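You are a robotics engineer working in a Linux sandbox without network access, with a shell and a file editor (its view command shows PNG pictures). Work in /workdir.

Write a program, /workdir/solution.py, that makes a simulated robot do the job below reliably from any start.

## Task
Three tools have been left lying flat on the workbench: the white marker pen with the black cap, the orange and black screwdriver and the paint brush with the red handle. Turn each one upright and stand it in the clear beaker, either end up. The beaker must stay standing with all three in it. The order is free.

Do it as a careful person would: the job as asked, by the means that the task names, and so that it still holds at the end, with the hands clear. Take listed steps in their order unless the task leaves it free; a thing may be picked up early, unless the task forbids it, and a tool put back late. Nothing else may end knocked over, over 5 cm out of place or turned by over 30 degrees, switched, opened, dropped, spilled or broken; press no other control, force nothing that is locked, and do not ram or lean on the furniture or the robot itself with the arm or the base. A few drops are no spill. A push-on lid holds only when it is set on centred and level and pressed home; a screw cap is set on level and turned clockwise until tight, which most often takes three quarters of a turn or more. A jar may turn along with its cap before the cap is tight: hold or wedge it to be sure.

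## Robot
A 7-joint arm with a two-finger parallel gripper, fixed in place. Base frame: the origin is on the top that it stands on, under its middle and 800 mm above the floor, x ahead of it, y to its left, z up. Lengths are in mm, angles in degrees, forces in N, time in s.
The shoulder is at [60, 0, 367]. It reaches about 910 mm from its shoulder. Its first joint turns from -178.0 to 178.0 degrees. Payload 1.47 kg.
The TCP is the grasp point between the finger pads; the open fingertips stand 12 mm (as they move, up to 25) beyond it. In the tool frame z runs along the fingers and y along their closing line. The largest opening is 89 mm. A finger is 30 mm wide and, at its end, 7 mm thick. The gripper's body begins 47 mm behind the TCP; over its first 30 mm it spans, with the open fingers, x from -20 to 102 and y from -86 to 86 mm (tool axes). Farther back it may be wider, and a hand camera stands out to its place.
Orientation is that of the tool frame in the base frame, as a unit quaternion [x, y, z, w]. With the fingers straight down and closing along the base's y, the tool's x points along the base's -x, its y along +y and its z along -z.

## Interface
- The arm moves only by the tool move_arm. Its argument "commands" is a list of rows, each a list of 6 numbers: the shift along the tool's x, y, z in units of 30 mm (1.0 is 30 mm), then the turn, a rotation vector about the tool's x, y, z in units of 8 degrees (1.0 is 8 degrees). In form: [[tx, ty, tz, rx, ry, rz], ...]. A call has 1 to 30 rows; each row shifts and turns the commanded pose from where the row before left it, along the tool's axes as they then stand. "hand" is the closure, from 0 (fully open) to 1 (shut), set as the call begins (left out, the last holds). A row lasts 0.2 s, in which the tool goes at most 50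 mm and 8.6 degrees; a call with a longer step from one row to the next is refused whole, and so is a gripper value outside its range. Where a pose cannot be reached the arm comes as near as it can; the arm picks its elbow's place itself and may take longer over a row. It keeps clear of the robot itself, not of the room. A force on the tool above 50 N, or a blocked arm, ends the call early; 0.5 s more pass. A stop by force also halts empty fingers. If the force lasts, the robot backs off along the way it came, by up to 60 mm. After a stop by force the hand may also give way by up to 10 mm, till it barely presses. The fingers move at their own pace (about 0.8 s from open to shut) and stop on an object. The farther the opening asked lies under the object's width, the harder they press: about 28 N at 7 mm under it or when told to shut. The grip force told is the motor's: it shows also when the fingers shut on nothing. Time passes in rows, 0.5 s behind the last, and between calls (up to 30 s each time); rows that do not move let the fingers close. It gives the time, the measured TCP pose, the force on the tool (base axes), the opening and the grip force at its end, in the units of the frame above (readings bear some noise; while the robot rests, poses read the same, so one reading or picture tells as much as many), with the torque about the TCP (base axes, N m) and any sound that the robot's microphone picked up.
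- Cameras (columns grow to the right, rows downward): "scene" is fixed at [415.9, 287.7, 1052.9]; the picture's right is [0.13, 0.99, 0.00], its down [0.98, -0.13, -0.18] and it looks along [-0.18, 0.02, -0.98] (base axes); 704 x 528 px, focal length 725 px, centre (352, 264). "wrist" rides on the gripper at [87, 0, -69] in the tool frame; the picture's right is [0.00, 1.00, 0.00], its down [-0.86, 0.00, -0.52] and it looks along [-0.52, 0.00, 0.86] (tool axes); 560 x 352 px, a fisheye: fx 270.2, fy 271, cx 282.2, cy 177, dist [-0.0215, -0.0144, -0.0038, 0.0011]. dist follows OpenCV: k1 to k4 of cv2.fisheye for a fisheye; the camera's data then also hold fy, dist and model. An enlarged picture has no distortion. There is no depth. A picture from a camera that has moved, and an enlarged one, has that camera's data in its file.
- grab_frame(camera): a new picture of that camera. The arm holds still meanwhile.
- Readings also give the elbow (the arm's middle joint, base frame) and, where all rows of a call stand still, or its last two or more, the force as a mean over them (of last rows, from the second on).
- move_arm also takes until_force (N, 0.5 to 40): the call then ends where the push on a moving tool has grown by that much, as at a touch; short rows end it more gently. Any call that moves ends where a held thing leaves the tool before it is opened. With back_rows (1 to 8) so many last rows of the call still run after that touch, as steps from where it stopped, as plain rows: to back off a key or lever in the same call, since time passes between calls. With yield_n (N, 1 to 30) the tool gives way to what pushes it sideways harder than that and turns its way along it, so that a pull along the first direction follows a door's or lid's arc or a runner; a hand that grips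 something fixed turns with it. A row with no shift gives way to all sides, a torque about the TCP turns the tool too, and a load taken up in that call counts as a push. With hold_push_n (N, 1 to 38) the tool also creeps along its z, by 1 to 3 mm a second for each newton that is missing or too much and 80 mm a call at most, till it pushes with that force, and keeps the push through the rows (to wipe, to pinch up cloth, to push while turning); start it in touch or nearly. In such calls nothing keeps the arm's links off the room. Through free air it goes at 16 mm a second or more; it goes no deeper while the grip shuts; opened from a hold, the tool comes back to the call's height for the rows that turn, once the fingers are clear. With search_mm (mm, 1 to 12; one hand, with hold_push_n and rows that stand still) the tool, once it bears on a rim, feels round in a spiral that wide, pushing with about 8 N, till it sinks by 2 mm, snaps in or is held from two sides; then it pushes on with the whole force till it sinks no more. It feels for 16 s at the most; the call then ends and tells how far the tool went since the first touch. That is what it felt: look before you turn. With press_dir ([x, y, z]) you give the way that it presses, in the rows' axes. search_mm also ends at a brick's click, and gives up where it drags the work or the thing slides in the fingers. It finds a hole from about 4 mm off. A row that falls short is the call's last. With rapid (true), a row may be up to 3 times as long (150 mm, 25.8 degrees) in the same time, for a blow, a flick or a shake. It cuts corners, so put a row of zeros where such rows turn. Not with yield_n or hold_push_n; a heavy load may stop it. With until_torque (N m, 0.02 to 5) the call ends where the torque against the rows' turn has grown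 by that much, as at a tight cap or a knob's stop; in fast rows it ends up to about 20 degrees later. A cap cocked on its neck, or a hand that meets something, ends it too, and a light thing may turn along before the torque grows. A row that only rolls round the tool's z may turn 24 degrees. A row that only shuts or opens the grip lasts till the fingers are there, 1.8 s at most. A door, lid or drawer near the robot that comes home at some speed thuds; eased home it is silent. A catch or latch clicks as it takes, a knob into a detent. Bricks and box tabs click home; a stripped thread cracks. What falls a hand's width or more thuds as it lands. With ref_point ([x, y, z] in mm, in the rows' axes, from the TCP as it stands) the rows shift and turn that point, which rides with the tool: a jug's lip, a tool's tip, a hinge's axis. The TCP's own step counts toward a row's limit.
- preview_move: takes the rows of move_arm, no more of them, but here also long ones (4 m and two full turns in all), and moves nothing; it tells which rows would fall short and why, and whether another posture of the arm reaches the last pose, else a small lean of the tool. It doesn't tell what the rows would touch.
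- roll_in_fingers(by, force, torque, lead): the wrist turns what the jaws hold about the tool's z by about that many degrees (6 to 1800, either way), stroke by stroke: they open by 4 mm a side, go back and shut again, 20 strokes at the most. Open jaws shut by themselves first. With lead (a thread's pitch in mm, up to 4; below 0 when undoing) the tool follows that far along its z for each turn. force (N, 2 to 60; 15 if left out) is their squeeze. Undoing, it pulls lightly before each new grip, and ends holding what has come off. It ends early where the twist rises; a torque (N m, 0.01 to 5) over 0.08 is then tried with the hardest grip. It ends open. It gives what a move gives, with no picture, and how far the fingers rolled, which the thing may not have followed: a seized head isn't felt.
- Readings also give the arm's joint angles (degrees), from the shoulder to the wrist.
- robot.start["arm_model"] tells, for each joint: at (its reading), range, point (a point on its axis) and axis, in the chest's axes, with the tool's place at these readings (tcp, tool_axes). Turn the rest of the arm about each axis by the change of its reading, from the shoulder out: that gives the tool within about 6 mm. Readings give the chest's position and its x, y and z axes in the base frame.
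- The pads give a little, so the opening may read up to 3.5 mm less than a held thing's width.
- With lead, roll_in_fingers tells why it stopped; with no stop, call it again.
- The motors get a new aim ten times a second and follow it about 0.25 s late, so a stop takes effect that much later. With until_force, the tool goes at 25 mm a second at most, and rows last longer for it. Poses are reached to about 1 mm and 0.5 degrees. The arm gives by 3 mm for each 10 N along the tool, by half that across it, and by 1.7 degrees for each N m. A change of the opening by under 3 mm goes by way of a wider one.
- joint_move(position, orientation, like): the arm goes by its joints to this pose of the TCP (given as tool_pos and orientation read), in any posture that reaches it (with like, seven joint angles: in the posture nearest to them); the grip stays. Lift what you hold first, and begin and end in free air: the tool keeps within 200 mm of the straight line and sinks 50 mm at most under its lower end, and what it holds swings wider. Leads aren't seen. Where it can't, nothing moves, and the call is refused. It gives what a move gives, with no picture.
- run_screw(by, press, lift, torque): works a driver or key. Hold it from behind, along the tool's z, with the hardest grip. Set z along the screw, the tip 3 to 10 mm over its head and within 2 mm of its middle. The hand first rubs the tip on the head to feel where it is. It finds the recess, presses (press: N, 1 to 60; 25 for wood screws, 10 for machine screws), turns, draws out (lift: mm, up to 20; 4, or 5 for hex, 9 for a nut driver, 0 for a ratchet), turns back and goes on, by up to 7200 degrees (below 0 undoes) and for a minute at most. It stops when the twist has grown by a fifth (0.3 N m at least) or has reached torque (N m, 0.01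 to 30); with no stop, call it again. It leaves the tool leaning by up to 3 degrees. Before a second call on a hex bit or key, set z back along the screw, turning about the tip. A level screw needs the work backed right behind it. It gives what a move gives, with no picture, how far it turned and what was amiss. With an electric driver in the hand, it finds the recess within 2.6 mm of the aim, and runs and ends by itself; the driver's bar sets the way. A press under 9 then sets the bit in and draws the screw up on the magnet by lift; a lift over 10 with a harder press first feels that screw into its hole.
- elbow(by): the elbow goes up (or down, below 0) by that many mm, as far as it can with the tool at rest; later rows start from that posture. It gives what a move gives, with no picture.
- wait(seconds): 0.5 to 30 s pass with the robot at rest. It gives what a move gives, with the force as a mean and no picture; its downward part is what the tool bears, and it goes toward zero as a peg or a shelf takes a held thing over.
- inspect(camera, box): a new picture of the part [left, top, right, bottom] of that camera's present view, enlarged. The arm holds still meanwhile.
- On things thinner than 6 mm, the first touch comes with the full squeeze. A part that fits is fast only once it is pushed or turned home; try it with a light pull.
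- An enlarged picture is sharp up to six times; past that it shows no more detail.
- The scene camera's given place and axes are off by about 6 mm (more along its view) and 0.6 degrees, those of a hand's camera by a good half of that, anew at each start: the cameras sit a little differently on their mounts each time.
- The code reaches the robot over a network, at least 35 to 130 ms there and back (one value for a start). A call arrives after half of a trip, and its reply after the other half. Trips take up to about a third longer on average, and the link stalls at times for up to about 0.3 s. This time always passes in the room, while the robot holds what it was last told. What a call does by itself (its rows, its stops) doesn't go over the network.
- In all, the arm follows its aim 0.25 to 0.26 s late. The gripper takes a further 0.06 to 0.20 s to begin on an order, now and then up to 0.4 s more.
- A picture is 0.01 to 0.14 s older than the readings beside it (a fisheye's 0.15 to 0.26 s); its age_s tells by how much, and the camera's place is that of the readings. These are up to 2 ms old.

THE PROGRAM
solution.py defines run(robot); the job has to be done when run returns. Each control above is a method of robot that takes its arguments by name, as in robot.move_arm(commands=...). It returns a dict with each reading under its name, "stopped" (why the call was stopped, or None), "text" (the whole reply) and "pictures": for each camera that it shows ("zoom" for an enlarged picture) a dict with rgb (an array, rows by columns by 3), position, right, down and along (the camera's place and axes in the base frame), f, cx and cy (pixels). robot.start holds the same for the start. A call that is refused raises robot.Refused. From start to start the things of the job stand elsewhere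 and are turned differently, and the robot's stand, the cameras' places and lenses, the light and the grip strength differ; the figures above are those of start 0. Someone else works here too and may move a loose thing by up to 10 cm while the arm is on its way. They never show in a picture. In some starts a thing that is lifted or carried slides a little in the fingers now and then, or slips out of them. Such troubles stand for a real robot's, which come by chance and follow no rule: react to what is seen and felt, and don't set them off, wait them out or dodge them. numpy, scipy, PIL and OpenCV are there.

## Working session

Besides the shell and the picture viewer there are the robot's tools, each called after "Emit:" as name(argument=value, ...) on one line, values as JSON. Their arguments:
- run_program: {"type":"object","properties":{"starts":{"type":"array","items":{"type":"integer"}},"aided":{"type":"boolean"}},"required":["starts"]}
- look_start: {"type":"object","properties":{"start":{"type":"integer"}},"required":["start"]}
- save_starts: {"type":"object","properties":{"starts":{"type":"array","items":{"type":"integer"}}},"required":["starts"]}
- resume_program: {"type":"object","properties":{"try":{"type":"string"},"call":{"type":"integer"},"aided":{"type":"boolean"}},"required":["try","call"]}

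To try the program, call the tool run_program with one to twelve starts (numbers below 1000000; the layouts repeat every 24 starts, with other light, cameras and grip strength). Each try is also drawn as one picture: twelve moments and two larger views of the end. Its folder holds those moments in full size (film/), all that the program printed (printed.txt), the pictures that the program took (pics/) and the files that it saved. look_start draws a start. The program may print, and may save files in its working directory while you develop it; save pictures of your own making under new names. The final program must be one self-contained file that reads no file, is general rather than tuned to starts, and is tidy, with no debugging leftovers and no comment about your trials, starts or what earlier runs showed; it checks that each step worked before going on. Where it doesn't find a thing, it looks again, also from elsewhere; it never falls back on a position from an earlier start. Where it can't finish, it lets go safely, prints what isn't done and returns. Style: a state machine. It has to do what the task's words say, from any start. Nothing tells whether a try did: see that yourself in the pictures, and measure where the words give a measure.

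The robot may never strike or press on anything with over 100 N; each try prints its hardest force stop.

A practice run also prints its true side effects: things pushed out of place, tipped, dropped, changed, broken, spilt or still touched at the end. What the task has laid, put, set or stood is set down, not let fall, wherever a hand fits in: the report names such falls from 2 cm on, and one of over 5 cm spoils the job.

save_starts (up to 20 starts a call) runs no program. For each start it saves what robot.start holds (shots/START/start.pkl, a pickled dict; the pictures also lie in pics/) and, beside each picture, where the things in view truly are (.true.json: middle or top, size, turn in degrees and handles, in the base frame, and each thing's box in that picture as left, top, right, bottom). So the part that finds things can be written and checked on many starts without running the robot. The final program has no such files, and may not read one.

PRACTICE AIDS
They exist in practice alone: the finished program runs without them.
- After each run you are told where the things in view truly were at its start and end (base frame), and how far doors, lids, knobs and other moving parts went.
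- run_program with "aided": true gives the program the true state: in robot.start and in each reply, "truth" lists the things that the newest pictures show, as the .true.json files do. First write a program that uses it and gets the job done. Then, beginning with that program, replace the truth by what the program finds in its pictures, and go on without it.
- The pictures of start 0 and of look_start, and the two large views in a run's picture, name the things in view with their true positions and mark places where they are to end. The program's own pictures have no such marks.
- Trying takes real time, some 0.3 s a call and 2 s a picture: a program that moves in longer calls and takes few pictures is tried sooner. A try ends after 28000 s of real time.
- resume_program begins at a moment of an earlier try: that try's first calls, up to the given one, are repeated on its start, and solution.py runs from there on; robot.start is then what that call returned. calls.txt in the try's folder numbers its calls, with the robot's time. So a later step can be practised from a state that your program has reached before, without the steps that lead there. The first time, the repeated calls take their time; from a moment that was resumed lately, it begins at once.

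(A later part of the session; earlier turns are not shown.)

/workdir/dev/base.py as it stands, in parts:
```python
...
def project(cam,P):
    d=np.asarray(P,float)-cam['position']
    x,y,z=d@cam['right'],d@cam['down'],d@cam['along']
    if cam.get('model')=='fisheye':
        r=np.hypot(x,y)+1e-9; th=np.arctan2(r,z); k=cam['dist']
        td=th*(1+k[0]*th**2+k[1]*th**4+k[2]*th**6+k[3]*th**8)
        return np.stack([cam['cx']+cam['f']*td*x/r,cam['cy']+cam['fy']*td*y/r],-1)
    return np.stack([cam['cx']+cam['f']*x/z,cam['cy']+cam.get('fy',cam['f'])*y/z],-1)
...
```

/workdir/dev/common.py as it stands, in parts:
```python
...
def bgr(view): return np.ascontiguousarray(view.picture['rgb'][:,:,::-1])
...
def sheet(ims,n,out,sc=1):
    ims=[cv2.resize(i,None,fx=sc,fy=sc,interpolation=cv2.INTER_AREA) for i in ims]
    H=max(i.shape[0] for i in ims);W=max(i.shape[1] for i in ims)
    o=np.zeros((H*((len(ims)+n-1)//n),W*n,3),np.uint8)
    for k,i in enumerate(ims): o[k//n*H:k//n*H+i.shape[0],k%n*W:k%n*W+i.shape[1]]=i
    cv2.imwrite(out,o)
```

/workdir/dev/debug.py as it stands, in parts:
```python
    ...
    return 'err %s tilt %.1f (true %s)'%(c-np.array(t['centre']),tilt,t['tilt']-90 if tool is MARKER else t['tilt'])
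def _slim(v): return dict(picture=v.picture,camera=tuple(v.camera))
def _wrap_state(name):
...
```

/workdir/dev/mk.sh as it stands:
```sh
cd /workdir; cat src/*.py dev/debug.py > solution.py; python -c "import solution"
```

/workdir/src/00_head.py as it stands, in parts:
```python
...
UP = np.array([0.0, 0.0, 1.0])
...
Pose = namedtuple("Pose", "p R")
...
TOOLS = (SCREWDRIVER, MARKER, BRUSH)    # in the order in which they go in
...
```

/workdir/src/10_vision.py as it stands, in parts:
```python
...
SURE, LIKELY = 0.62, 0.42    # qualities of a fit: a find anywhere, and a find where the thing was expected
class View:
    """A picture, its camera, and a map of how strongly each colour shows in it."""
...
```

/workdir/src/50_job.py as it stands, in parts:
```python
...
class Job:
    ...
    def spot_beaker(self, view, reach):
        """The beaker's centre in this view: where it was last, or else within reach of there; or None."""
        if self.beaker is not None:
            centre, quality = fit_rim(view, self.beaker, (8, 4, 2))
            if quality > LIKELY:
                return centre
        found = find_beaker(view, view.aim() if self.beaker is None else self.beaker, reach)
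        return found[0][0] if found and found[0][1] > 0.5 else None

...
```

```bash
cd /workdir; ls . src dev runs runs/007_start1; ls -la runs/007_start1; cut -c1-210 runs/007_start1/printed.txt | head -90
```

```text
.:
dev
pics
runs
shots
solution.py
src
start0

dev:
a1.py
a2.py
a3.py
a4.py
a5.py
base.py
common.py
debug.py
e1.py
e2.py
e3.py
e4.py
kin.py
m1.png
m2.png
m3.png
mk.sh
mont.py
plan.py
t.png
t2.png
t_find.py
t_map.py
t_plan.py
t_plan2.py
t_side.py
tile.py
truth.py

runs:
003_start0
004_start0
005_start1
006_start1
007_start1

runs/007_start1:
calls.txt
film.png
printed.txt
solution.py

src:
00_head.py
10_vision.py
15_eyes.py
20_bench.py
30_arm.py
40_plans.py
45_beaker.py
50_job.py
total 1452
drwxr-xr-x 2 agent agent    4096 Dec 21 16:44 .
drwxr-xr-x 7 agent agent    4096 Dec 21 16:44 ..
-rw-r--r-- 1 agent agent    5789 Jan  1  1970 calls.txt
-rw-r--r-- 1 agent agent 1382707 Jan  1  1970 film.png
-rw-r--r-- 1 agent agent   12734 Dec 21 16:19 printed.txt
-rw-r--r-- 1 agent agent   69106 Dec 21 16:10 solution.py
    0 #0 == survey  
      beaker [377.3 341.4] q 0.58/5 err [-0.7  7.4]
      lying screwdriver (array([318.2, 198.1]), 139) q 0.80/4 err [-0.8  5.   0.3] tilt 0.0 (true 0)
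      lying marker pen (array([547. , 362.9]), 134) q 0.99/72 err [0.1 5.8 0.3] tilt 0.0 (true 0)
      lying paint brush (array([494.8, 708.3]), -73) q 0.96/4 err [-2.1  9.1  0.5] tilt 0.0 (true 0)
    3 #2 == calibrate  
      beaker [375.1 337.4] q 0.90/1 err [-2.9  3.4]
      beaker [376.2 331.7] q 0.71/1 err [-1.8 -2.3]
      beaker [382.6 332.5] q 0.99/1 err [ 4.6 -1.5]
      calibrated [379.1 335.6   0. ] (array([-1.1, -4.3, -3.4]), [0.02, 0.09, -0.02]) err [1.1 1.6]
   35 #12 == survey  
      beaker [379.4 335. ] q 0.56/1 err [1.4 1. ]
      lying screwdriver (array([320. , 192.4]), 139) q 0.90/1 err [ 0.9 -0.8  0.3] tilt 0.0 (true 0)
      lying marker pen (array([548.9, 357.1]), 135) q 0.99/1 err [ 1.7 -0.4  0.3] tilt 0.0 (true 0)
      lying paint brush (array([497., 703.]), -73) q 0.99/1 err [-0.4  3.6  0.5] tilt 0.0 (true 0)
   39 #15 == choose  
   39 #15 == approach screwdriver (Grasp(at=137.0, lean=42, roll=5, flipped=False), '')
      lying screwdriver (array([321.6, 191. ]), 139) q 0.90/1 err [ 3.  -1.7  0.3] tilt 0.0 (true 0)
      lying screwdriver (array([321.9, 191.3]), 139) q 0.82/1 err [ 3.4 -1.2  0.3] tilt 0.0 (true 0)
   52 #22 == grip screwdriver 
      held True q 0.90/1 foot moved [ 0.3 -0.9  4.6] turn [-0.   2.7  0.1] w 6.6 err [ 3.7 -1.5 -0.5] tilt -2.9 (true 2)
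   58 #28 == carry screwdriver 
      held True q 0.87/1 foot moved [ 1.   0.8 -0.1] turn [-0.  -0.5 -0.2] w 6.6 err [ 0.3  0.3 -3.1] tilt 89.6 (true 93)
      beaker [380.8 335.3] q 0.53/1 err [2.8 1.3]
   64 #31 == insert screwdriver (np.float64(-30.0), array([ 0.1, -0.1, -0.3,  0.2]), array([ -5. ,   2.9, -12.8,   7.4]))
      held True q 0.89/1 foot moved [ 0.3 -0.2 -0. ] turn [ 0.  -0.4 -0. ] w 6.6 err [ 2.   0.9 -1.9] tilt 89.6 (true 92)
      held True q 0.88/1 foot moved [-0.  -0.  -4.8] turn [-0. -2. -0.] w 6.6 err [ 0.9  0.5 -2. ] tilt 88.7 (true 91)
      beaker now [-2.8 -1.3] tilt 0
   81 #41 == release screwdriver 
      [stop] move_arm stopped in row 9: the force on the tool changed by as much as was asked; the commanded pose now lies on the ro F [-0.7, 0.3, -0.2]
      beaker now [-2.8 -1.3] tilt 0
   90 #46 == check screwdriver 
      beaker None q 0.30/6 
      beaker [379.4 335.6] q 0.44/1 err [1.4 1.6]
      beaker None q 0.24/6 
      beaker [378.7 334.5] q 0.44/1 err [0.7 0.5]
      standing screwdriver q 0.94 q 0.94/1 foot [-1.3  2.4  3.7] mouth [-14.2  13.1] was [-4.3  3.1] [-12.6   7.3] err [-1.6  2.3 -2. ] tilt 79.5 (true 82)
  106 #58 == survey screwdriver 
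      beaker None q 0.38/6 
      lying marker pen (array([548.8, 357.3]), 135) q 0.98/1 err [ 1.5 -0.3  0.3] tilt 0.0 (true 0)
      lying paint brush (array([496.9, 702.8]), -73) q 0.99/1 err [-0.3  3.5  0.5] tilt 0.0 (true 0)
  114 #61 == choose screwdriver 
  114 #61 == approach marker pen (Grasp(at=118.0, lean=42, roll=0, flipped=False), '')
      lying marker pen (array([548. , 356.8]), 135) q 0.87/1 err [ 1.  -0.5  0.3] tilt 0.0 (true 0)
      lying marker pen (array([548.8, 356.6]), 135) q 0.88/1 err [ 1.7 -0.8  0.3] tilt 0.0 (true 0)
  126 #68 == grip marker pen 
      held True q 0.67/1 foot moved [-0.  -0.3  1.4] turn [-0.   1.4  0.1] w 17.0 err [ 1.5 -1.1 -0.6] tilt -1.3 (true 0)
  132 #74 == carry marker pen 
      held True q 0.82/1 foot moved [ 2.5 -0.   2.7] turn [-0.  -1.   0.2] w 17.0 err [3.4 0.1 0.8] tilt 89.2 (true 89)
      beaker None q 0.42/6 
  138 #77 == put_back marker pen 
  138 #77 == lay_down marker pen 
      [stop] move_arm stopped in row 5: the force on the tool changed by as much as was asked; the commanded pose now lies on the ro F [0.9, -0.5, -0.3]
  150 #81 == let_go marker pen 
  154 #84 == survey marker pen 
      beaker None q 0.37/6 
      lying marker pen (array([549. , 356.3]), 134) q 0.93/1 err [ 1.1 -0.8  0.3] tilt 0.0 (true 0)
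      lying paint brush (array([496.9, 702.8]), -73) q 0.99/1 err [-0.4  3.5  0.5] tilt 0.0 (true 0)
  158 #86 == choose marker pen 
  158 #86 == approach marker pen (Grasp(at=118.0, lean=42, roll=0, flipped=False), '')
      lying marker pen (array([548.1, 356. ]), 134) q 0.87/1 err [ 0.6 -0.7  0.3] tilt 0.0 (true 0)
      lying marker pen (array([548.7, 355.7]), 134) q 0.88/1 err [ 1.4 -0.9  0.3] tilt 0.0 (true 0)
  171 #93 == grip marker pen 
      held True q 0.68/1 foot moved [0.7 0.2 2. ] turn [-0.   1.6 -0.1] w 16.6 err [ 1.  -0.7  0.4] tilt -1.7 (true 0)
  178 #101 == carry marker pen 
      held True q 0.83/1 foot moved [2.7 0.1 2.7] turn [ 0.  -1.1  0.2] w 16.6 err [4.3 0.1 1.9] tilt 88.9 (true 89)
      beaker None q 0.41/6 
  184 #104 == put_back marker pen 
  184 #104 == lay_down marker pen 
      [stop] move_arm stopped in row 5: the force on the tool changed by as much as was asked; the commanded pose now lies on the ro F [0.0, 0.5, 0.2]
  194 #108 == let_go marker pen 
  198 #111 == survey marker pen 
      beaker None q 0.38/6 
      lying marker pen (array([549.6, 356.3]), 132) q 0.93/1 err [ 2.2 -0.5 -0.7] tilt 0.0 (true 0)
      lying paint brush (array([496.8, 702.9]), -73) q 0.99/1 err [-0.4  3.5  0.5] tilt 0.0 (true 0)
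  203 #113 == choose marker pen 
  203 #113 == approach marker pen (Grasp(at=118.0, lean=42, roll=0, flipped=False), '')
      lying marker pen (array([549.9, 357.5]), 133) q 1.00/1 err [ 1.3 -0.4 -0.7] tilt 0.0 (true 0)
      lying marker pen (array([550.7, 357.4]), 133) q 1.00/1 err [ 2.  -0.5 -0.7] tilt 0.0 (true 0)
  215 #120 == grip marker pen 
      held True q 0.77/1 foot moved [0.1 0.7 2.3] turn [ 0.   1.7 -0.4] w 16.8 err [ 0.9 -0.5 -0.3] tilt -1.9 (true 0)
  222 #127 == carry marker pen 
      held True q 0.95/1 foot moved [2.7 0.4 3.6] turn [ 0.  -1.2  0. ] w 16.8 err [ 4.5 -0.3  1.4] tilt 89.0 (true 89)
      beaker None q 0.42/6 
  228 #130 == put_back marker pen 
  228 #130 == lay_down marker pen 
      [stop] move_arm stopped in row 5: the force on the tool changed by as much as was asked; the commanded pose now lies on the ro F [-0.2, -0.2, -0.1]
  238 #134 == let_go marker pen 
  242 #137 == survey marker pen 
      beaker None q 0.38/6 
```

```bash
cd /workdir; python - <<'E'
p='dev/debug.py'; s=open(p).read()
s=s.replace("def _slim(v): return dict(picture=v.picture,camera=tuple(v.camera))","def _slim(v): return dict(picture={k:x for k,x in v.picture.items() if k!='rgb'},camera=tuple(v.camera))")
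open(p,'w').write(s)
p='src/50_job.py'; s=open(p).read()
s=s.replace("            if quality > LIKELY:\n                return centre","            if quality > 0.22:\n                return centre")
open(p,'w').write(s)
E
cat >> dev/common.py <<'E'
TOOL={t.name:t for t in TOOLS}
def load_log(run,kind=None):
    out=[]
    for e in pickle.load(open(f'{run}/log.pkl','rb')):
        if kind and e['kind']!=kind: continue
        vs=[]
        for d in e['views']:
            f=glob.glob(f"{run}/pics/{d['picture']['n']:03d}_*.png")[0]
            p=dict(d['picture']); p['rgb']=cv2.imread(f)[:,:,::-1]; v=View(p); v.camera=Pose(*d['camera']); v.file=f; vs.append(v)
        e['views']=vs; e['run']=run; out.append(e)
    return out
def true_of(view,name): return next((a for a in view.picture.get('truth') or [] if a['name']==name),None)
def label(im,t): cv2.putText(im,t,(3,14),cv2.FONT_HERSHEY_SIMPLEX,.45,(0,255,255),1,cv2.LINE_AA); return im
E
sh dev/mk.sh
```

```text
(no output)
```

Emit:
run_program(starts=[0,3,4,8], aided=true)

```text
start 0: the program ran to its end; ended at 276 s after 170 calls; force stops 0; side effects: none; picture: runs/008_start0/film.png
truly, at the start (base frame, mm): marker pen middle [459.0, 376.0, 8.0], turned -135.0 degrees; lab beaker middle [295.0, 404.0, 48.0], turned 62.0 degrees; cross screwdriver middle [187.0, 233.0, 15.0], turned -83.0 degrees; grease brush middle [459.0, 531.0, 8.0], turned -42.0 degrees
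truly, at the end (base frame, mm): marker pen middle [305.0, 405.0, 80.0], turned 161.0 degrees; lab beaker middle [291.0, 405.0, 48.0], turned 62.0 degrees; cross screwdriver middle [281.0, 422.0, 105.0], turned 99.0 degrees; grease brush middle [291.0, 379.0, 117.0], turned -134.0 degrees; marker cap middle [309.0, 414.0, 27.0], turned 161.0 degrees
truly, parts that move: clip jaw turns from 0 (shut) to 20 (open) degrees: -0 at the start, -0 to -0 on the way, -0 at the end; clip jaw turns from 0 (shut) to 20 (open) degrees: -0 at the start, -0 to -0 on the way, -0 at the end; clip jaw turns from 0 (shut) to 20 (open) degrees: -0 at the start, -0 to -0 on the way, -0 at the end; parts scale tare button slides from 0 (shut) to 2 (open) mm: -0 at the start, -0 to -0 on the way, -0 at the end; clip jaw turns from 0 (shut) to 20 (open) degrees: -0 at the start, -0 to -0 on the way, -0 at the end
, lean=42, roll=0, flipped=False), '')
      lying paint brush (array([373.8, 605. ]), -42) q 0.96/1 err [-2.8  1.1  0.5] tilt 0.0 (true 0)
      lying paint brush (array([371.7, 606.5]), -41) q 0.77/1 err [-4.9  2.7  0.5] tilt 0.0 (true 0)
  221 #136 == grip paint brush 
      held True q 0.99/1 foot moved [ 3.1 -1.   3.8] turn [ 0.  -0.6 -0.1] w 51.4 err [-2.1  0.5  5.3] tilt 0.5 (true 0)
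  228 #143 == carry paint brush 
      held True q 1.00/1 foot moved [ 0.2  2.7 -1.8] turn [ 0.  -1.4 -0.4] w 51.4 err [ 3.  -5.5 -1.2] tilt 88.4 (true 90)
      beaker [292.  402.7] q 0.57/1 err [ 1.  -1.3]
      standing screwdriver q 0.78 q 0.78/1 foot [-4.8  2.   1. ] mouth [-5.8 -0.4] was [-4.9  0.1] [-6.5  0.6] err [-2.9 -6.  -2. ] tilt 88.4 (true 93)
      standing marker pen q 0.59 q 0.59/6 foot [18.5  4.   3. ] mouth [17.9  5.9] was [17.4  3.8] [18.   4.3] err [ 0.9 -0.8 -0.5] tilt 88.7 (true 90)
  238 #147 == insert paint brush (np.float64(300.0), array([ 11.1, -18.8,  10.9, -18.8]), array([ 11.1, -18.8,  10.9, -18.8]))
      held True q 1.00/1 foot moved [0.2 0.1 1. ] turn [0.  0.4 0. ] w 51.4 err [ 2.6 -6.2 -0.7] tilt 89.2 (true 88)
      [stop] move_arm stopped in row 19: the force on the tool changed by as much as was asked; the commanded pose now lies on the r F [-0.7, 0.2, 1.0]
      [stop] move_arm stopped in row 2: the force on the tool changed by as much as was asked; the commanded pose now lies on the ro F [0.0, 0.1, 1.1]
      held True q 0.94/1 foot moved [ 0.5 -0.1  0.1] turn [ 0.  -0.4  0.1] w 51.4 err [ 2.9 -6.8 -0.5] tilt 89.4 (true 89)
      beaker now [-1.   2.3] tilt 0
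  256 #158 == release paint brush 
      [stop] move_arm stopped in row 3: the force on the tool changed by as much as was asked; the commanded pose now lies on the ro F [0.4, -0.4, 1.0]
      beaker now [-1.   2.3] tilt 0
  263 #163 == check paint brush 
      beaker [290.2 405. ] q 0.37/1 err [-0.8  0. ]
      beaker [291.8 401.1] q 0.25/1 err [ 0.8 -3.9]
      standing screwdriver q 0.26 q 0.26/6 foot [-8.   1.6  2.8] mouth [-4.6 11.4] was [-4.8  2. ] [-5.8 -0.4] err [ 5.8 -6.4 -0.8] tilt 83.5 (true 95)
      standing marker pen q 0.60 q 0.60/6 foot [11.3 16.1  7.3] mouth [22.2 -2.8] was [17.4  3.8] [18.   4.3] err [ 6.5 -1.8  0.5] tilt 75.9 (true 81)
      standing paint brush q 0.67 q 0.67/1 foot [15.6 -4.4  8.6] mouth [  3.3 -20.1] was [ 12.  -18.3] [ 11.7 -18.5] err [ 0.2  0.  -1.3] tilt 76.9 (true 96)
  269 #169 == review paint brush 
  269 #169 == finish paint brush

start 3: the program ran to its end; ended at 255 s after 163 calls; force stops 0; side effects: none; picture: runs/008_start3/film.png
truly, at the start (base frame, mm): marker pen middle [494.0, 411.0, 8.0], turned -135.0 degrees; lab beaker middle [375.0, 500.0, 48.0], turned -146.0 degrees; cross screwdriver middle [185.0, 274.0, 15.0], turned 15.0 degrees; grease brush middle [505.0, 503.0, 8.0], turned -45.0 degrees
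truly, at the end (base frame, mm): marker pen middle [393.0, 513.0, 79.0], turned 147.0 degrees; lab beaker middle [374.0, 503.0, 48.0], turned -144.0 degrees; cross screwdriver middle [363.0, 517.0, 106.0], turned 126.0 degrees; grease brush middle [372.0, 504.0, 112.0], turned 105.0 degrees
truly, parts that move: clip jaw turns from 0 (shut) to 20 (open) degrees: -0 at the start, -0 to -0 on the way, -0 at the end; clip jaw turns from 0 (shut) to 20 (open) degrees: -0 at the start, -0 to -0 on the way, -0 at the end; clip jaw turns from 0 (shut) to 20 (open) degrees: -0 at the start, -0 to -0 on the way, -0 at the end; parts scale tare button slides from 0 (shut) to 2 (open) mm: -0 at the start, -0 to -0 on the way, -0 at the end
2  0.2] tilt 78.8 (true 78)
  183 #119 == survey marker pen 
      beaker [372.9 502.5] q 0.51/1 err [-1.1 -0.5]
      lying paint brush (array([426.2, 582.7]), -46) q 0.84/1 err [-2.   1.   0.5] tilt 0.0 (true 0)
  190 #122 == choose marker pen 
  190 #122 == approach paint brush (Grasp(at=146.0, lean=42, roll=0, flipped=False), '')
      lying paint brush (array([424.9, 582.2]), -45) q 0.99/1 err [-2.7  1.1  0.5] tilt 0.0 (true 0)
      lying paint brush (array([425.9, 582.6]), -45) q 0.74/1 err [-1.8  1.3  0.5] tilt 0.0 (true 0)
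  201 #129 == grip paint brush 
      held True q 0.99/1 foot moved [1.1 0.3 1.3] turn [ 0.  -0.9 -0.4] w 51.3 err [-1.7  0.8  3.1] tilt 1.0 (true 0)
  210 #137 == carry paint brush 
      held True q 1.00/1 foot moved [-0.2  1.8 -1. ] turn [-0.  -1.  -0.2] w 51.3 err [ 0.  -4.2 -2.1] tilt 89.0 (true 89)
      beaker [373.1 499.9] q 0.56/1 err [-0.9 -3.1]
      standing screwdriver q 0.81 q 0.81/1 foot [-0.4  3.2  4.8] mouth [-9.9 10.5] was [-1.1  3.5] [-10.5  14.3] err [-2.  -5.6 -0.1] tilt 82.3 (true 83)
      standing marker pen q 0.69 q 0.69/1 foot [22.  -7.3  5.6] mouth [22.  13.2] was [21.  -4.8] [20.8 12.8] err [ 1.2 -2.3  0.1] tilt 77.0 (true 78)
  219 #141 == insert paint brush (np.float64(285.0), array([  4.6, -20.8,   2.6, -16.1]), array([  4.6, -20.8,   2.6, -16.1]))
      held True q 1.00/1 foot moved [0.1 0.1 0.5] turn [ 0.  -0.1  0. ] w 51.3 err [ 0.1 -5.6 -0.6] tilt 87.2 (true 86)
      held True q 0.97/1 foot moved [-0.2 -0.  -0.2] turn [ 0.  -0.3  0.1] w 51.3 err [ 0.3 -5.  -1.3] tilt 87.1 (true 85)
      beaker now [0.9 3.1] tilt 0
  235 #151 == release paint brush 
      [stop] move_arm stopped in row 8: the force on the tool changed by as much as was asked; the commanded pose now lies on the ro F [-0.5, -1.0, 1.5]
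      beaker now [0.9 3.1] tilt 0
  242 #156 == check paint brush 
      beaker [374.4 500.9] q 0.30/1 err [ 0.4 -2.1]
      beaker [373.6 500. ] q 0.37/1 err [-0.4 -3. ]
      standing screwdriver q 0.22 q 0.24/6 foot [  6.4 -18.4   3. ] mouth [-6.8  4.5] was [-0.4  3.2] [-9.9 10.5] err [  3.2 -10.4  -5.1] tilt 73.8 (true 83)
      standing marker pen q 0.61 q 0.61/6 foot [19.3 -2.4  3.7] mouth [20.2 15.1] was [22.  -7.3] [22.  13.2] err [ 1.  -0.6 -1.2] tilt 79.0 (true 74)
      standing paint brush q 0.95 q 0.95/1 foot [  5.2 -22.8   1.4] mouth [-0.7 -1.1] was [  5.3 -20.5] [  3.5 -15.8] err [ 0.4 -1.3 -3.7] tilt 76.3 (true 75)
  248 #162 == review paint brush 
  248 #162 == finish paint brush

start 4: the program ran to its end; ended at 225 s after 148 calls; force stops 0; side effects: none; picture: runs/008_start4/film.png
truly, at the start (base frame, mm): marker pen middle [340.0, -424.0, 8.0], turned 135.0 degrees; lab beaker middle [199.0, -324.0, 48.0], turned 74.0 degrees; cross screwdriver middle [152.0, -169.0, 15.0], turned 30.0 degrees; grease brush middle [508.0, -441.0, 8.0], turned -143.0 degrees; housing lid middle [176.0, -459.0, 56.0], turned 138.0 degrees; housing lid middle [103.0, -540.0, 56.0], turned 130.0 degrees; module housing middle [180.0, -463.0, 26.0], turned 138.0 degrees; clip jaw middle [58.0, -396.0, 13.0], turned to -0.0 degrees (shut 0.0, open 20.0); mounting clip middle [57.0, -410.0, 10.0], turned 85.0 degrees; module housing middle [106.0, -544.0, 26.0], turned 130.0 degrees; mounting clip middle [64.0, -325.0, 10.0], turned 155.0 degrees; clip jaw middle [51.0, -319.0, 13.0], turned to -0.0 degrees (shut 0.0, open 20.0); marker cap middle [304.0, -462.0, 8.0], turned 135.0 degrees; mounting clip middle [-18.0, -385.0, 10.0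], turned -150.0 degrees; clip jaw middle [-30.0, -392.0, 13.0], turned to -0.0 degrees (shut 0.0, open 20.0); spacer middle [-25.0, -308.0, 8.0], turned 175.0 degrees
truly, at the end (base frame, mm): marker pen middle [186.0, -342.0, 79.0], turned 144.0 degrees; lab beaker middle [197.0, -324.0, 48.0], turned 72.0 degrees; cross screwdriver middle [187.0, -316.0, 105.0], turned 148.0 degrees; grease brush middle [217.0, -321.0, 114.0], turned 179.0 degrees
truly, parts that move: clip jaw turns from 0 (shut) to 20 (open) degrees: -0 at the start, -0 to -0 on the way, -0 at the end; clip jaw turns from 0 (shut) to 20 (open) degrees: -0 at the start, -0 to -0 on the way, -0 at the end; clip jaw turns from 0 (shut) to 20 (open) degrees: -0 at the start, -0 to -0 on the way, -0 at the end; parts scale tare button slides from 0 (shut) to 2 (open) mm: -0 at the start, -0 to -0 on the way, -0 at the end; clip jaw turns from 0 (shut) to 20 (open) degrees: -0 at the start, -0 to -0 on the way, -0 at the end
2 0.9] tilt 79.4 (true 80)
  163 #105 == survey marker pen 
      beaker [ 197.1 -320.9] q 0.52/1 err [0.1 2.1]
      lying paint brush (array([ 594.9, -377.1]), -144) q 1.00/1 err [-2.3 -0.4  0.5] tilt 0.0 (true 0)
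  165 #107 == choose marker pen 
  165 #107 == approach paint brush (Grasp(at=146.0, lean=42, roll=0, flipped=False), '')
      lying paint brush (array([ 597.4, -373.9]), -143) q 0.94/1 err [1.2 1.5 0.5] tilt 0.0 (true 0)
      lying paint brush (array([ 599.6, -371.6]), -143) q 0.79/1 err [3.3 3.9 0.5] tilt 0.0 (true 0)
  177 #114 == grip paint brush 
      held True q 1.00/1 foot moved [ 3.  -0.6  3.7] turn [-0. -1.  0.] w 51.1 err [0.8 1.7 6. ] tilt 1.1 (true 1)
  184 #122 == carry paint brush 
      held True q 1.00/1 foot moved [ 0.1  0.1 -2.7] turn [ 0.  -1.4  0. ] w 51.1 err [ 5.6 -1.2 -1.9] tilt 88.7 (true 89)
      beaker [ 199.4 -321.3] q 0.60/1 err [2.4 1.7]
      standing screwdriver q 0.71 q 0.71/1 foot [-7.   4.9  2.6] mouth [-3.8  4.4] was [-5.9  4.6] [-5.1  4.3] err [ 9.  -2.  -0.5] tilt 88.0 (true 93)
      standing marker pen q 0.72 q 0.72/6 foot [ -1.5 -19.9   2.8] mouth [ -0.6 -23.3] was [  4.3 -20.5] [-12.3 -20.5] err [12.7 -2.1 -0.8] tilt 87.8 (true 80)
  190 #125 == insert paint brush (np.float64(360.0), array([20.4,  1.5, 21. ,  0.3]), array([20.4,  1.5, 21. ,  0.3]))
      held True q 0.86/1 foot moved [-0.2 -0.1  1. ] turn [-0.   0.4 -0. ] w 51.1 err [ 5.8  0.3 -1.8] tilt 89.4 (true 88)
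      held True q 0.96/1 foot moved [ 0.4 -0.3 -0.3] turn [ 0.  -0.3  0.1] w 51.1 err [ 6.   0.4 -1. ] tilt 88.9 (true 89)
      beaker now [-2.4 -1.7] tilt 0
  206 #135 == release paint brush 
      [stop] move_arm stopped in row 8: the force on the tool changed by as much as was asked; the commanded pose now lies on the ro F [-0.6, 0.7, 0.8]
      beaker now [-2.4 -2.7] tilt 0
  213 #140 == check paint brush 
      beaker [ 198.4 -323.6] q 0.34/1 err [1.4 0.4]
      beaker [ 197.8 -320.5] q 0.33/1 err [0.8 3.5]
      standing screwdriver q 0.44 q 0.44/6 foot [-7.3  6.2  1.7] mouth [-7.6  4.4] was [-7.   4.9] [-3.8  4.4] err [ 3.4 -1.8 -1.4] tilt 88.9 (true 93)
      standing marker pen q 0.43 q 0.43/6 foot [ -7.2 -16.6   9. ] mouth [ -1.2 -27.2] was [ -1.5 -19.9] [ -0.6 -23.3] err [10.2 -6.   4.8] tilt 81.8 (true 80)
      standing paint brush q 0.62 q 0.62/1 foot [15.8  2.6  2.5] mouth [18.4  1.4] was [20.1  2.1] [20.9  0.5] err [-0.   0.1 -1.5] tilt 88.2 (true 90)
  221 #147 == review paint brush 
  221 #147 == finish paint brush

start 8: the program ran to its end; ended at 248 s after 156 calls; force stops 0; side effects: none; picture: runs/008_start8/film.png
truly, at the start (base frame, mm): marker pen middle [540.0, -59.0, 8.0], turned 180.0 degrees; lab beaker middle [405.0, -40.0, 48.0], turned 36.0 degrees; cross screwdriver middle [230.0, 40.0, 15.0], turned -86.0 degrees; grease brush middle [633.0, -35.0, 8.0], turned 83.0 degrees
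truly, at the end (base frame, mm): marker pen middle [422.0, -23.0, 79.0], turned 131.0 degrees; lab beaker middle [404.0, -38.0, 48.0], turned 37.0 degrees; cross screwdriver middle [391.0, -26.0, 106.0], turned 151.0 degrees; grease brush middle [403.0, -58.0, 114.0], turned 89.0 degrees
truly, parts that move: clip jaw turns from 0 (shut) to 20 (open) degrees: -0 at the start, -0 to -0 on the way, -0 at the end; clip jaw turns from 0 (shut) to 20 (open) degrees: -0 at the start, -0 to -0 on the way, -0 at the end; clip jaw turns from 0 (shut) to 20 (open) degrees: -0 at the start, -0 to -0 on the way, -0 at the end; parts scale tare button slides from 0 (shut) to 2 (open) mm: -0 at the start, -0 to -0 on the way, -0 at the end; clip jaw turns from 0 (shut) to 20 (open) degrees: -0 at the start, -0 to -0 on the way, -0 at the end
ne q 0.61/4 
  181 #113 == survey paint brush 
      beaker [404.  -38.1] q 0.61/1 err [0.  0.9]
      lying paint brush (array([ 692.1, -131.5]), 80) q 0.99/1 err [ 0.4 -2.2  0.5] tilt 0.0 (true 0)
  185 #115 == choose paint brush 
  185 #115 == approach paint brush (Grasp(at=146.0, lean=36, roll=0, flipped=False), '')
      lying paint brush (array([ 689.9, -133.6]), 80) q 0.84/1 err [-2.2 -4.3  0.5] tilt 0.0 (true 0)
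      lying paint brush (array([ 690.2, -134.4]), 80) q 0.62/3 err [-1.3 -5.1  0.5] tilt 0.0 (true 0)
  197 #122 == grip paint brush 
      held True q 1.00/1 foot moved [3.3 0.  4.2] turn [-0.  -0.1  0.2] w 50.9 err [-0.7 -2.3  4.6] tilt 0.2 (true 0)
  205 #130 == carry paint brush 
      held True q 1.00/1 foot moved [ 0.4 -0.3 -2.5] turn [-0.  -1.4  0.1] w 50.9 err [ 0.7 -4.8 -1.7] tilt 88.5 (true 90)
      beaker [404.9 -40.8] q 0.47/1 err [ 0.9 -1.8]
      standing screwdriver q 0.85 q 0.85/1 foot [-2.2  5.9  3.3] mouth [-15.2   7.8] was [-2.2  5. ] [-15.3  11.5] err [-2.7 -4.8 -1.7] tilt 81.8 (true 83)
      standing marker pen q 0.64 q 0.64/6 foot [19.7 18.5  3.9] mouth [19.8  2.3] was [17.3 -2.2] [16.8 16.9] err [  2.7 -10.7  -0.8] tilt 79.9 (true 78)
  211 #133 == insert paint brush (np.float64(262.5), array([ -2.8, -19.9,  -2.4, -20. ]), array([ -2.8, -19.9,  -2.4, -20. ]))
      held True q 1.00/1 foot moved [-0.5  0.3  1.5] turn [ 0.   0.3 -0.2] w 50.9 err [-0.7 -5.6 -1.7] tilt 89.5 (true 88)
      held True q 0.98/1 foot moved [ 0.2 -0.3 -1.4] turn [ 0.  -0.7  0.1] w 50.9 err [-1.3 -5.4 -1.7] tilt 89.0 (true 89)
      beaker now [-0.9  2.8] tilt 0
  227 #143 == release paint brush 
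      [stop] move_arm stopped in row 9: the force on the tool changed by as much as was asked; the commanded pose now lies on the ro F [0.1, -0.1, 0.4]
      beaker now [-0.9  2.8] tilt 0
  235 #148 == check paint brush 
      beaker [403.9 -37.7] q 0.41/1 err [-0.1  0.3]
      beaker [404.7 -37. ] q 0.27/1 err [0.7 1. ]
      standing screwdriver q 0.46 q 0.46/6 foot [-0.7  4.1  2.1] mouth [-14.4  11. ] was [-2.2  5.9] [-15.2   7.8] err [-2.3  0.3 -3.3] tilt 80.6 (true 83)
      standing marker pen q 0.51 q 0.51/6 foot [-4.4 17.4  1.8] mouth [-2.3 20.4] was [19.7 18.5] [19.8  2.3] err [-20.4   5.5  -1.7] tilt 87.7 (true 78)
      standing paint brush q 0.71 q 0.71/1 foot [ -0.5 -18.8   2. ] mouth [ -3.  -19.1] was [ -3.  -20.6] [ -2.7 -20.5] err [-2.2  1.5 -2. ] tilt 88.4 (true 89)
  242 #154 == review paint brush 
  242 #154 == finish paint brush
```

```bash
cd /workdir; cat > dev/t_rim.py <<'E'
exec(open('/workdir/dev/common.py').read())
ims=[]
for run in sys.argv[1:]:
  for e in load_log(run,'beaker'):
    v=e['views'][0]; t=true_of(v,'lab beaker')
    if t is None or 'zoom' not in v.file: continue
    b=np.array(t['centre'],float)*[1,1,0]
    c=v.project(b+55*UP); r=75*v.picture['f']/np.linalg.norm(v.camera.p-b-55*UP)
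    k=130/r; M=np.array([[k,0,130-k*c[0]],[0,k,130-k*c[1]]])
    im=cv2.warpAffine(bgr(v),M,(260,260),flags=cv2.INTER_CUBIC)
    ims.append(label(np.ascontiguousarray(im[::-1,::-1]),v.file[5:15]+v.file[-13:-9]))
sheet(ims,6,'dev/t.png')
E
python dev/t_rim.py runs/008_start0 runs/008_start3 runs/008_start4
```

```text
Traceback (most recent call last):
  File "/workdir/dev/t_rim.py", line 4, in <module>
    for e in load_log(run,'beaker'):
             ~~~~~~~~^^^^^^^^^^^^^^
  File "<string>", line 35, in load_log
IndexError: list index out of range
```

View /workdir/dev/t.png

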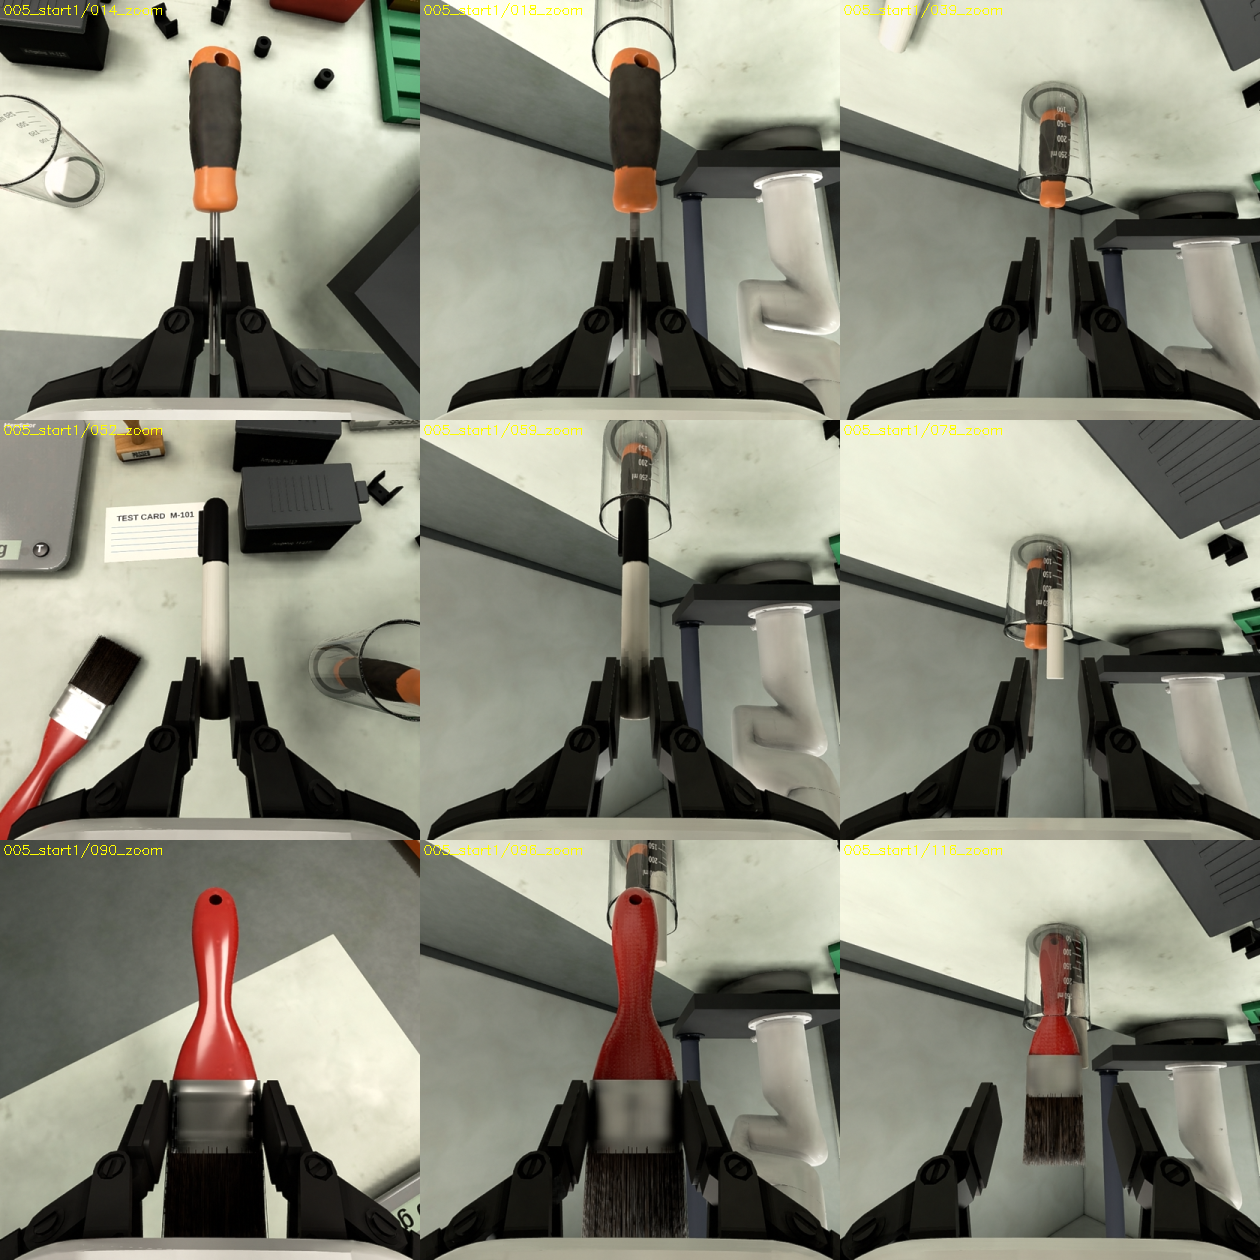

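```bash
cd /workdir; ls runs/008_start0/pics/*.png | wc -l; python - <<'E'
p='dev/common.py'; s=open(p).read()
s=s.replace('''    out=[]
    for e in pickle''','''    out=[]; idx={}
    for j in sorted(glob.glob(f'{run}/pics/*.json')):
        c=json.load(open(j))
        if 'position' in c: idx.setdefault((tuple(c['position']),c.get('age_s'),c['f']),j[:-5]+'.png')
    for e in pickle''')
s=s.replace('''f=glob.glob(f"{run}/pics/{d['picture']['n']:03d}_*.png")[0]''','''c=d['picture']; f=idx.get((tuple(float(x) for x in c['position']),c.get('age_s'),c['f']))
            if f is None: f=[x for k,x in idx.items() if np.allclose(k[0],c['position'],atol=.06) and k[1]==c.get('age_s')][0]''')
open(p,'w').write(s)
E
python dev/t_rim.py runs/008_start0 runs/008_start3 runs/008_start4
```

```text
38
```

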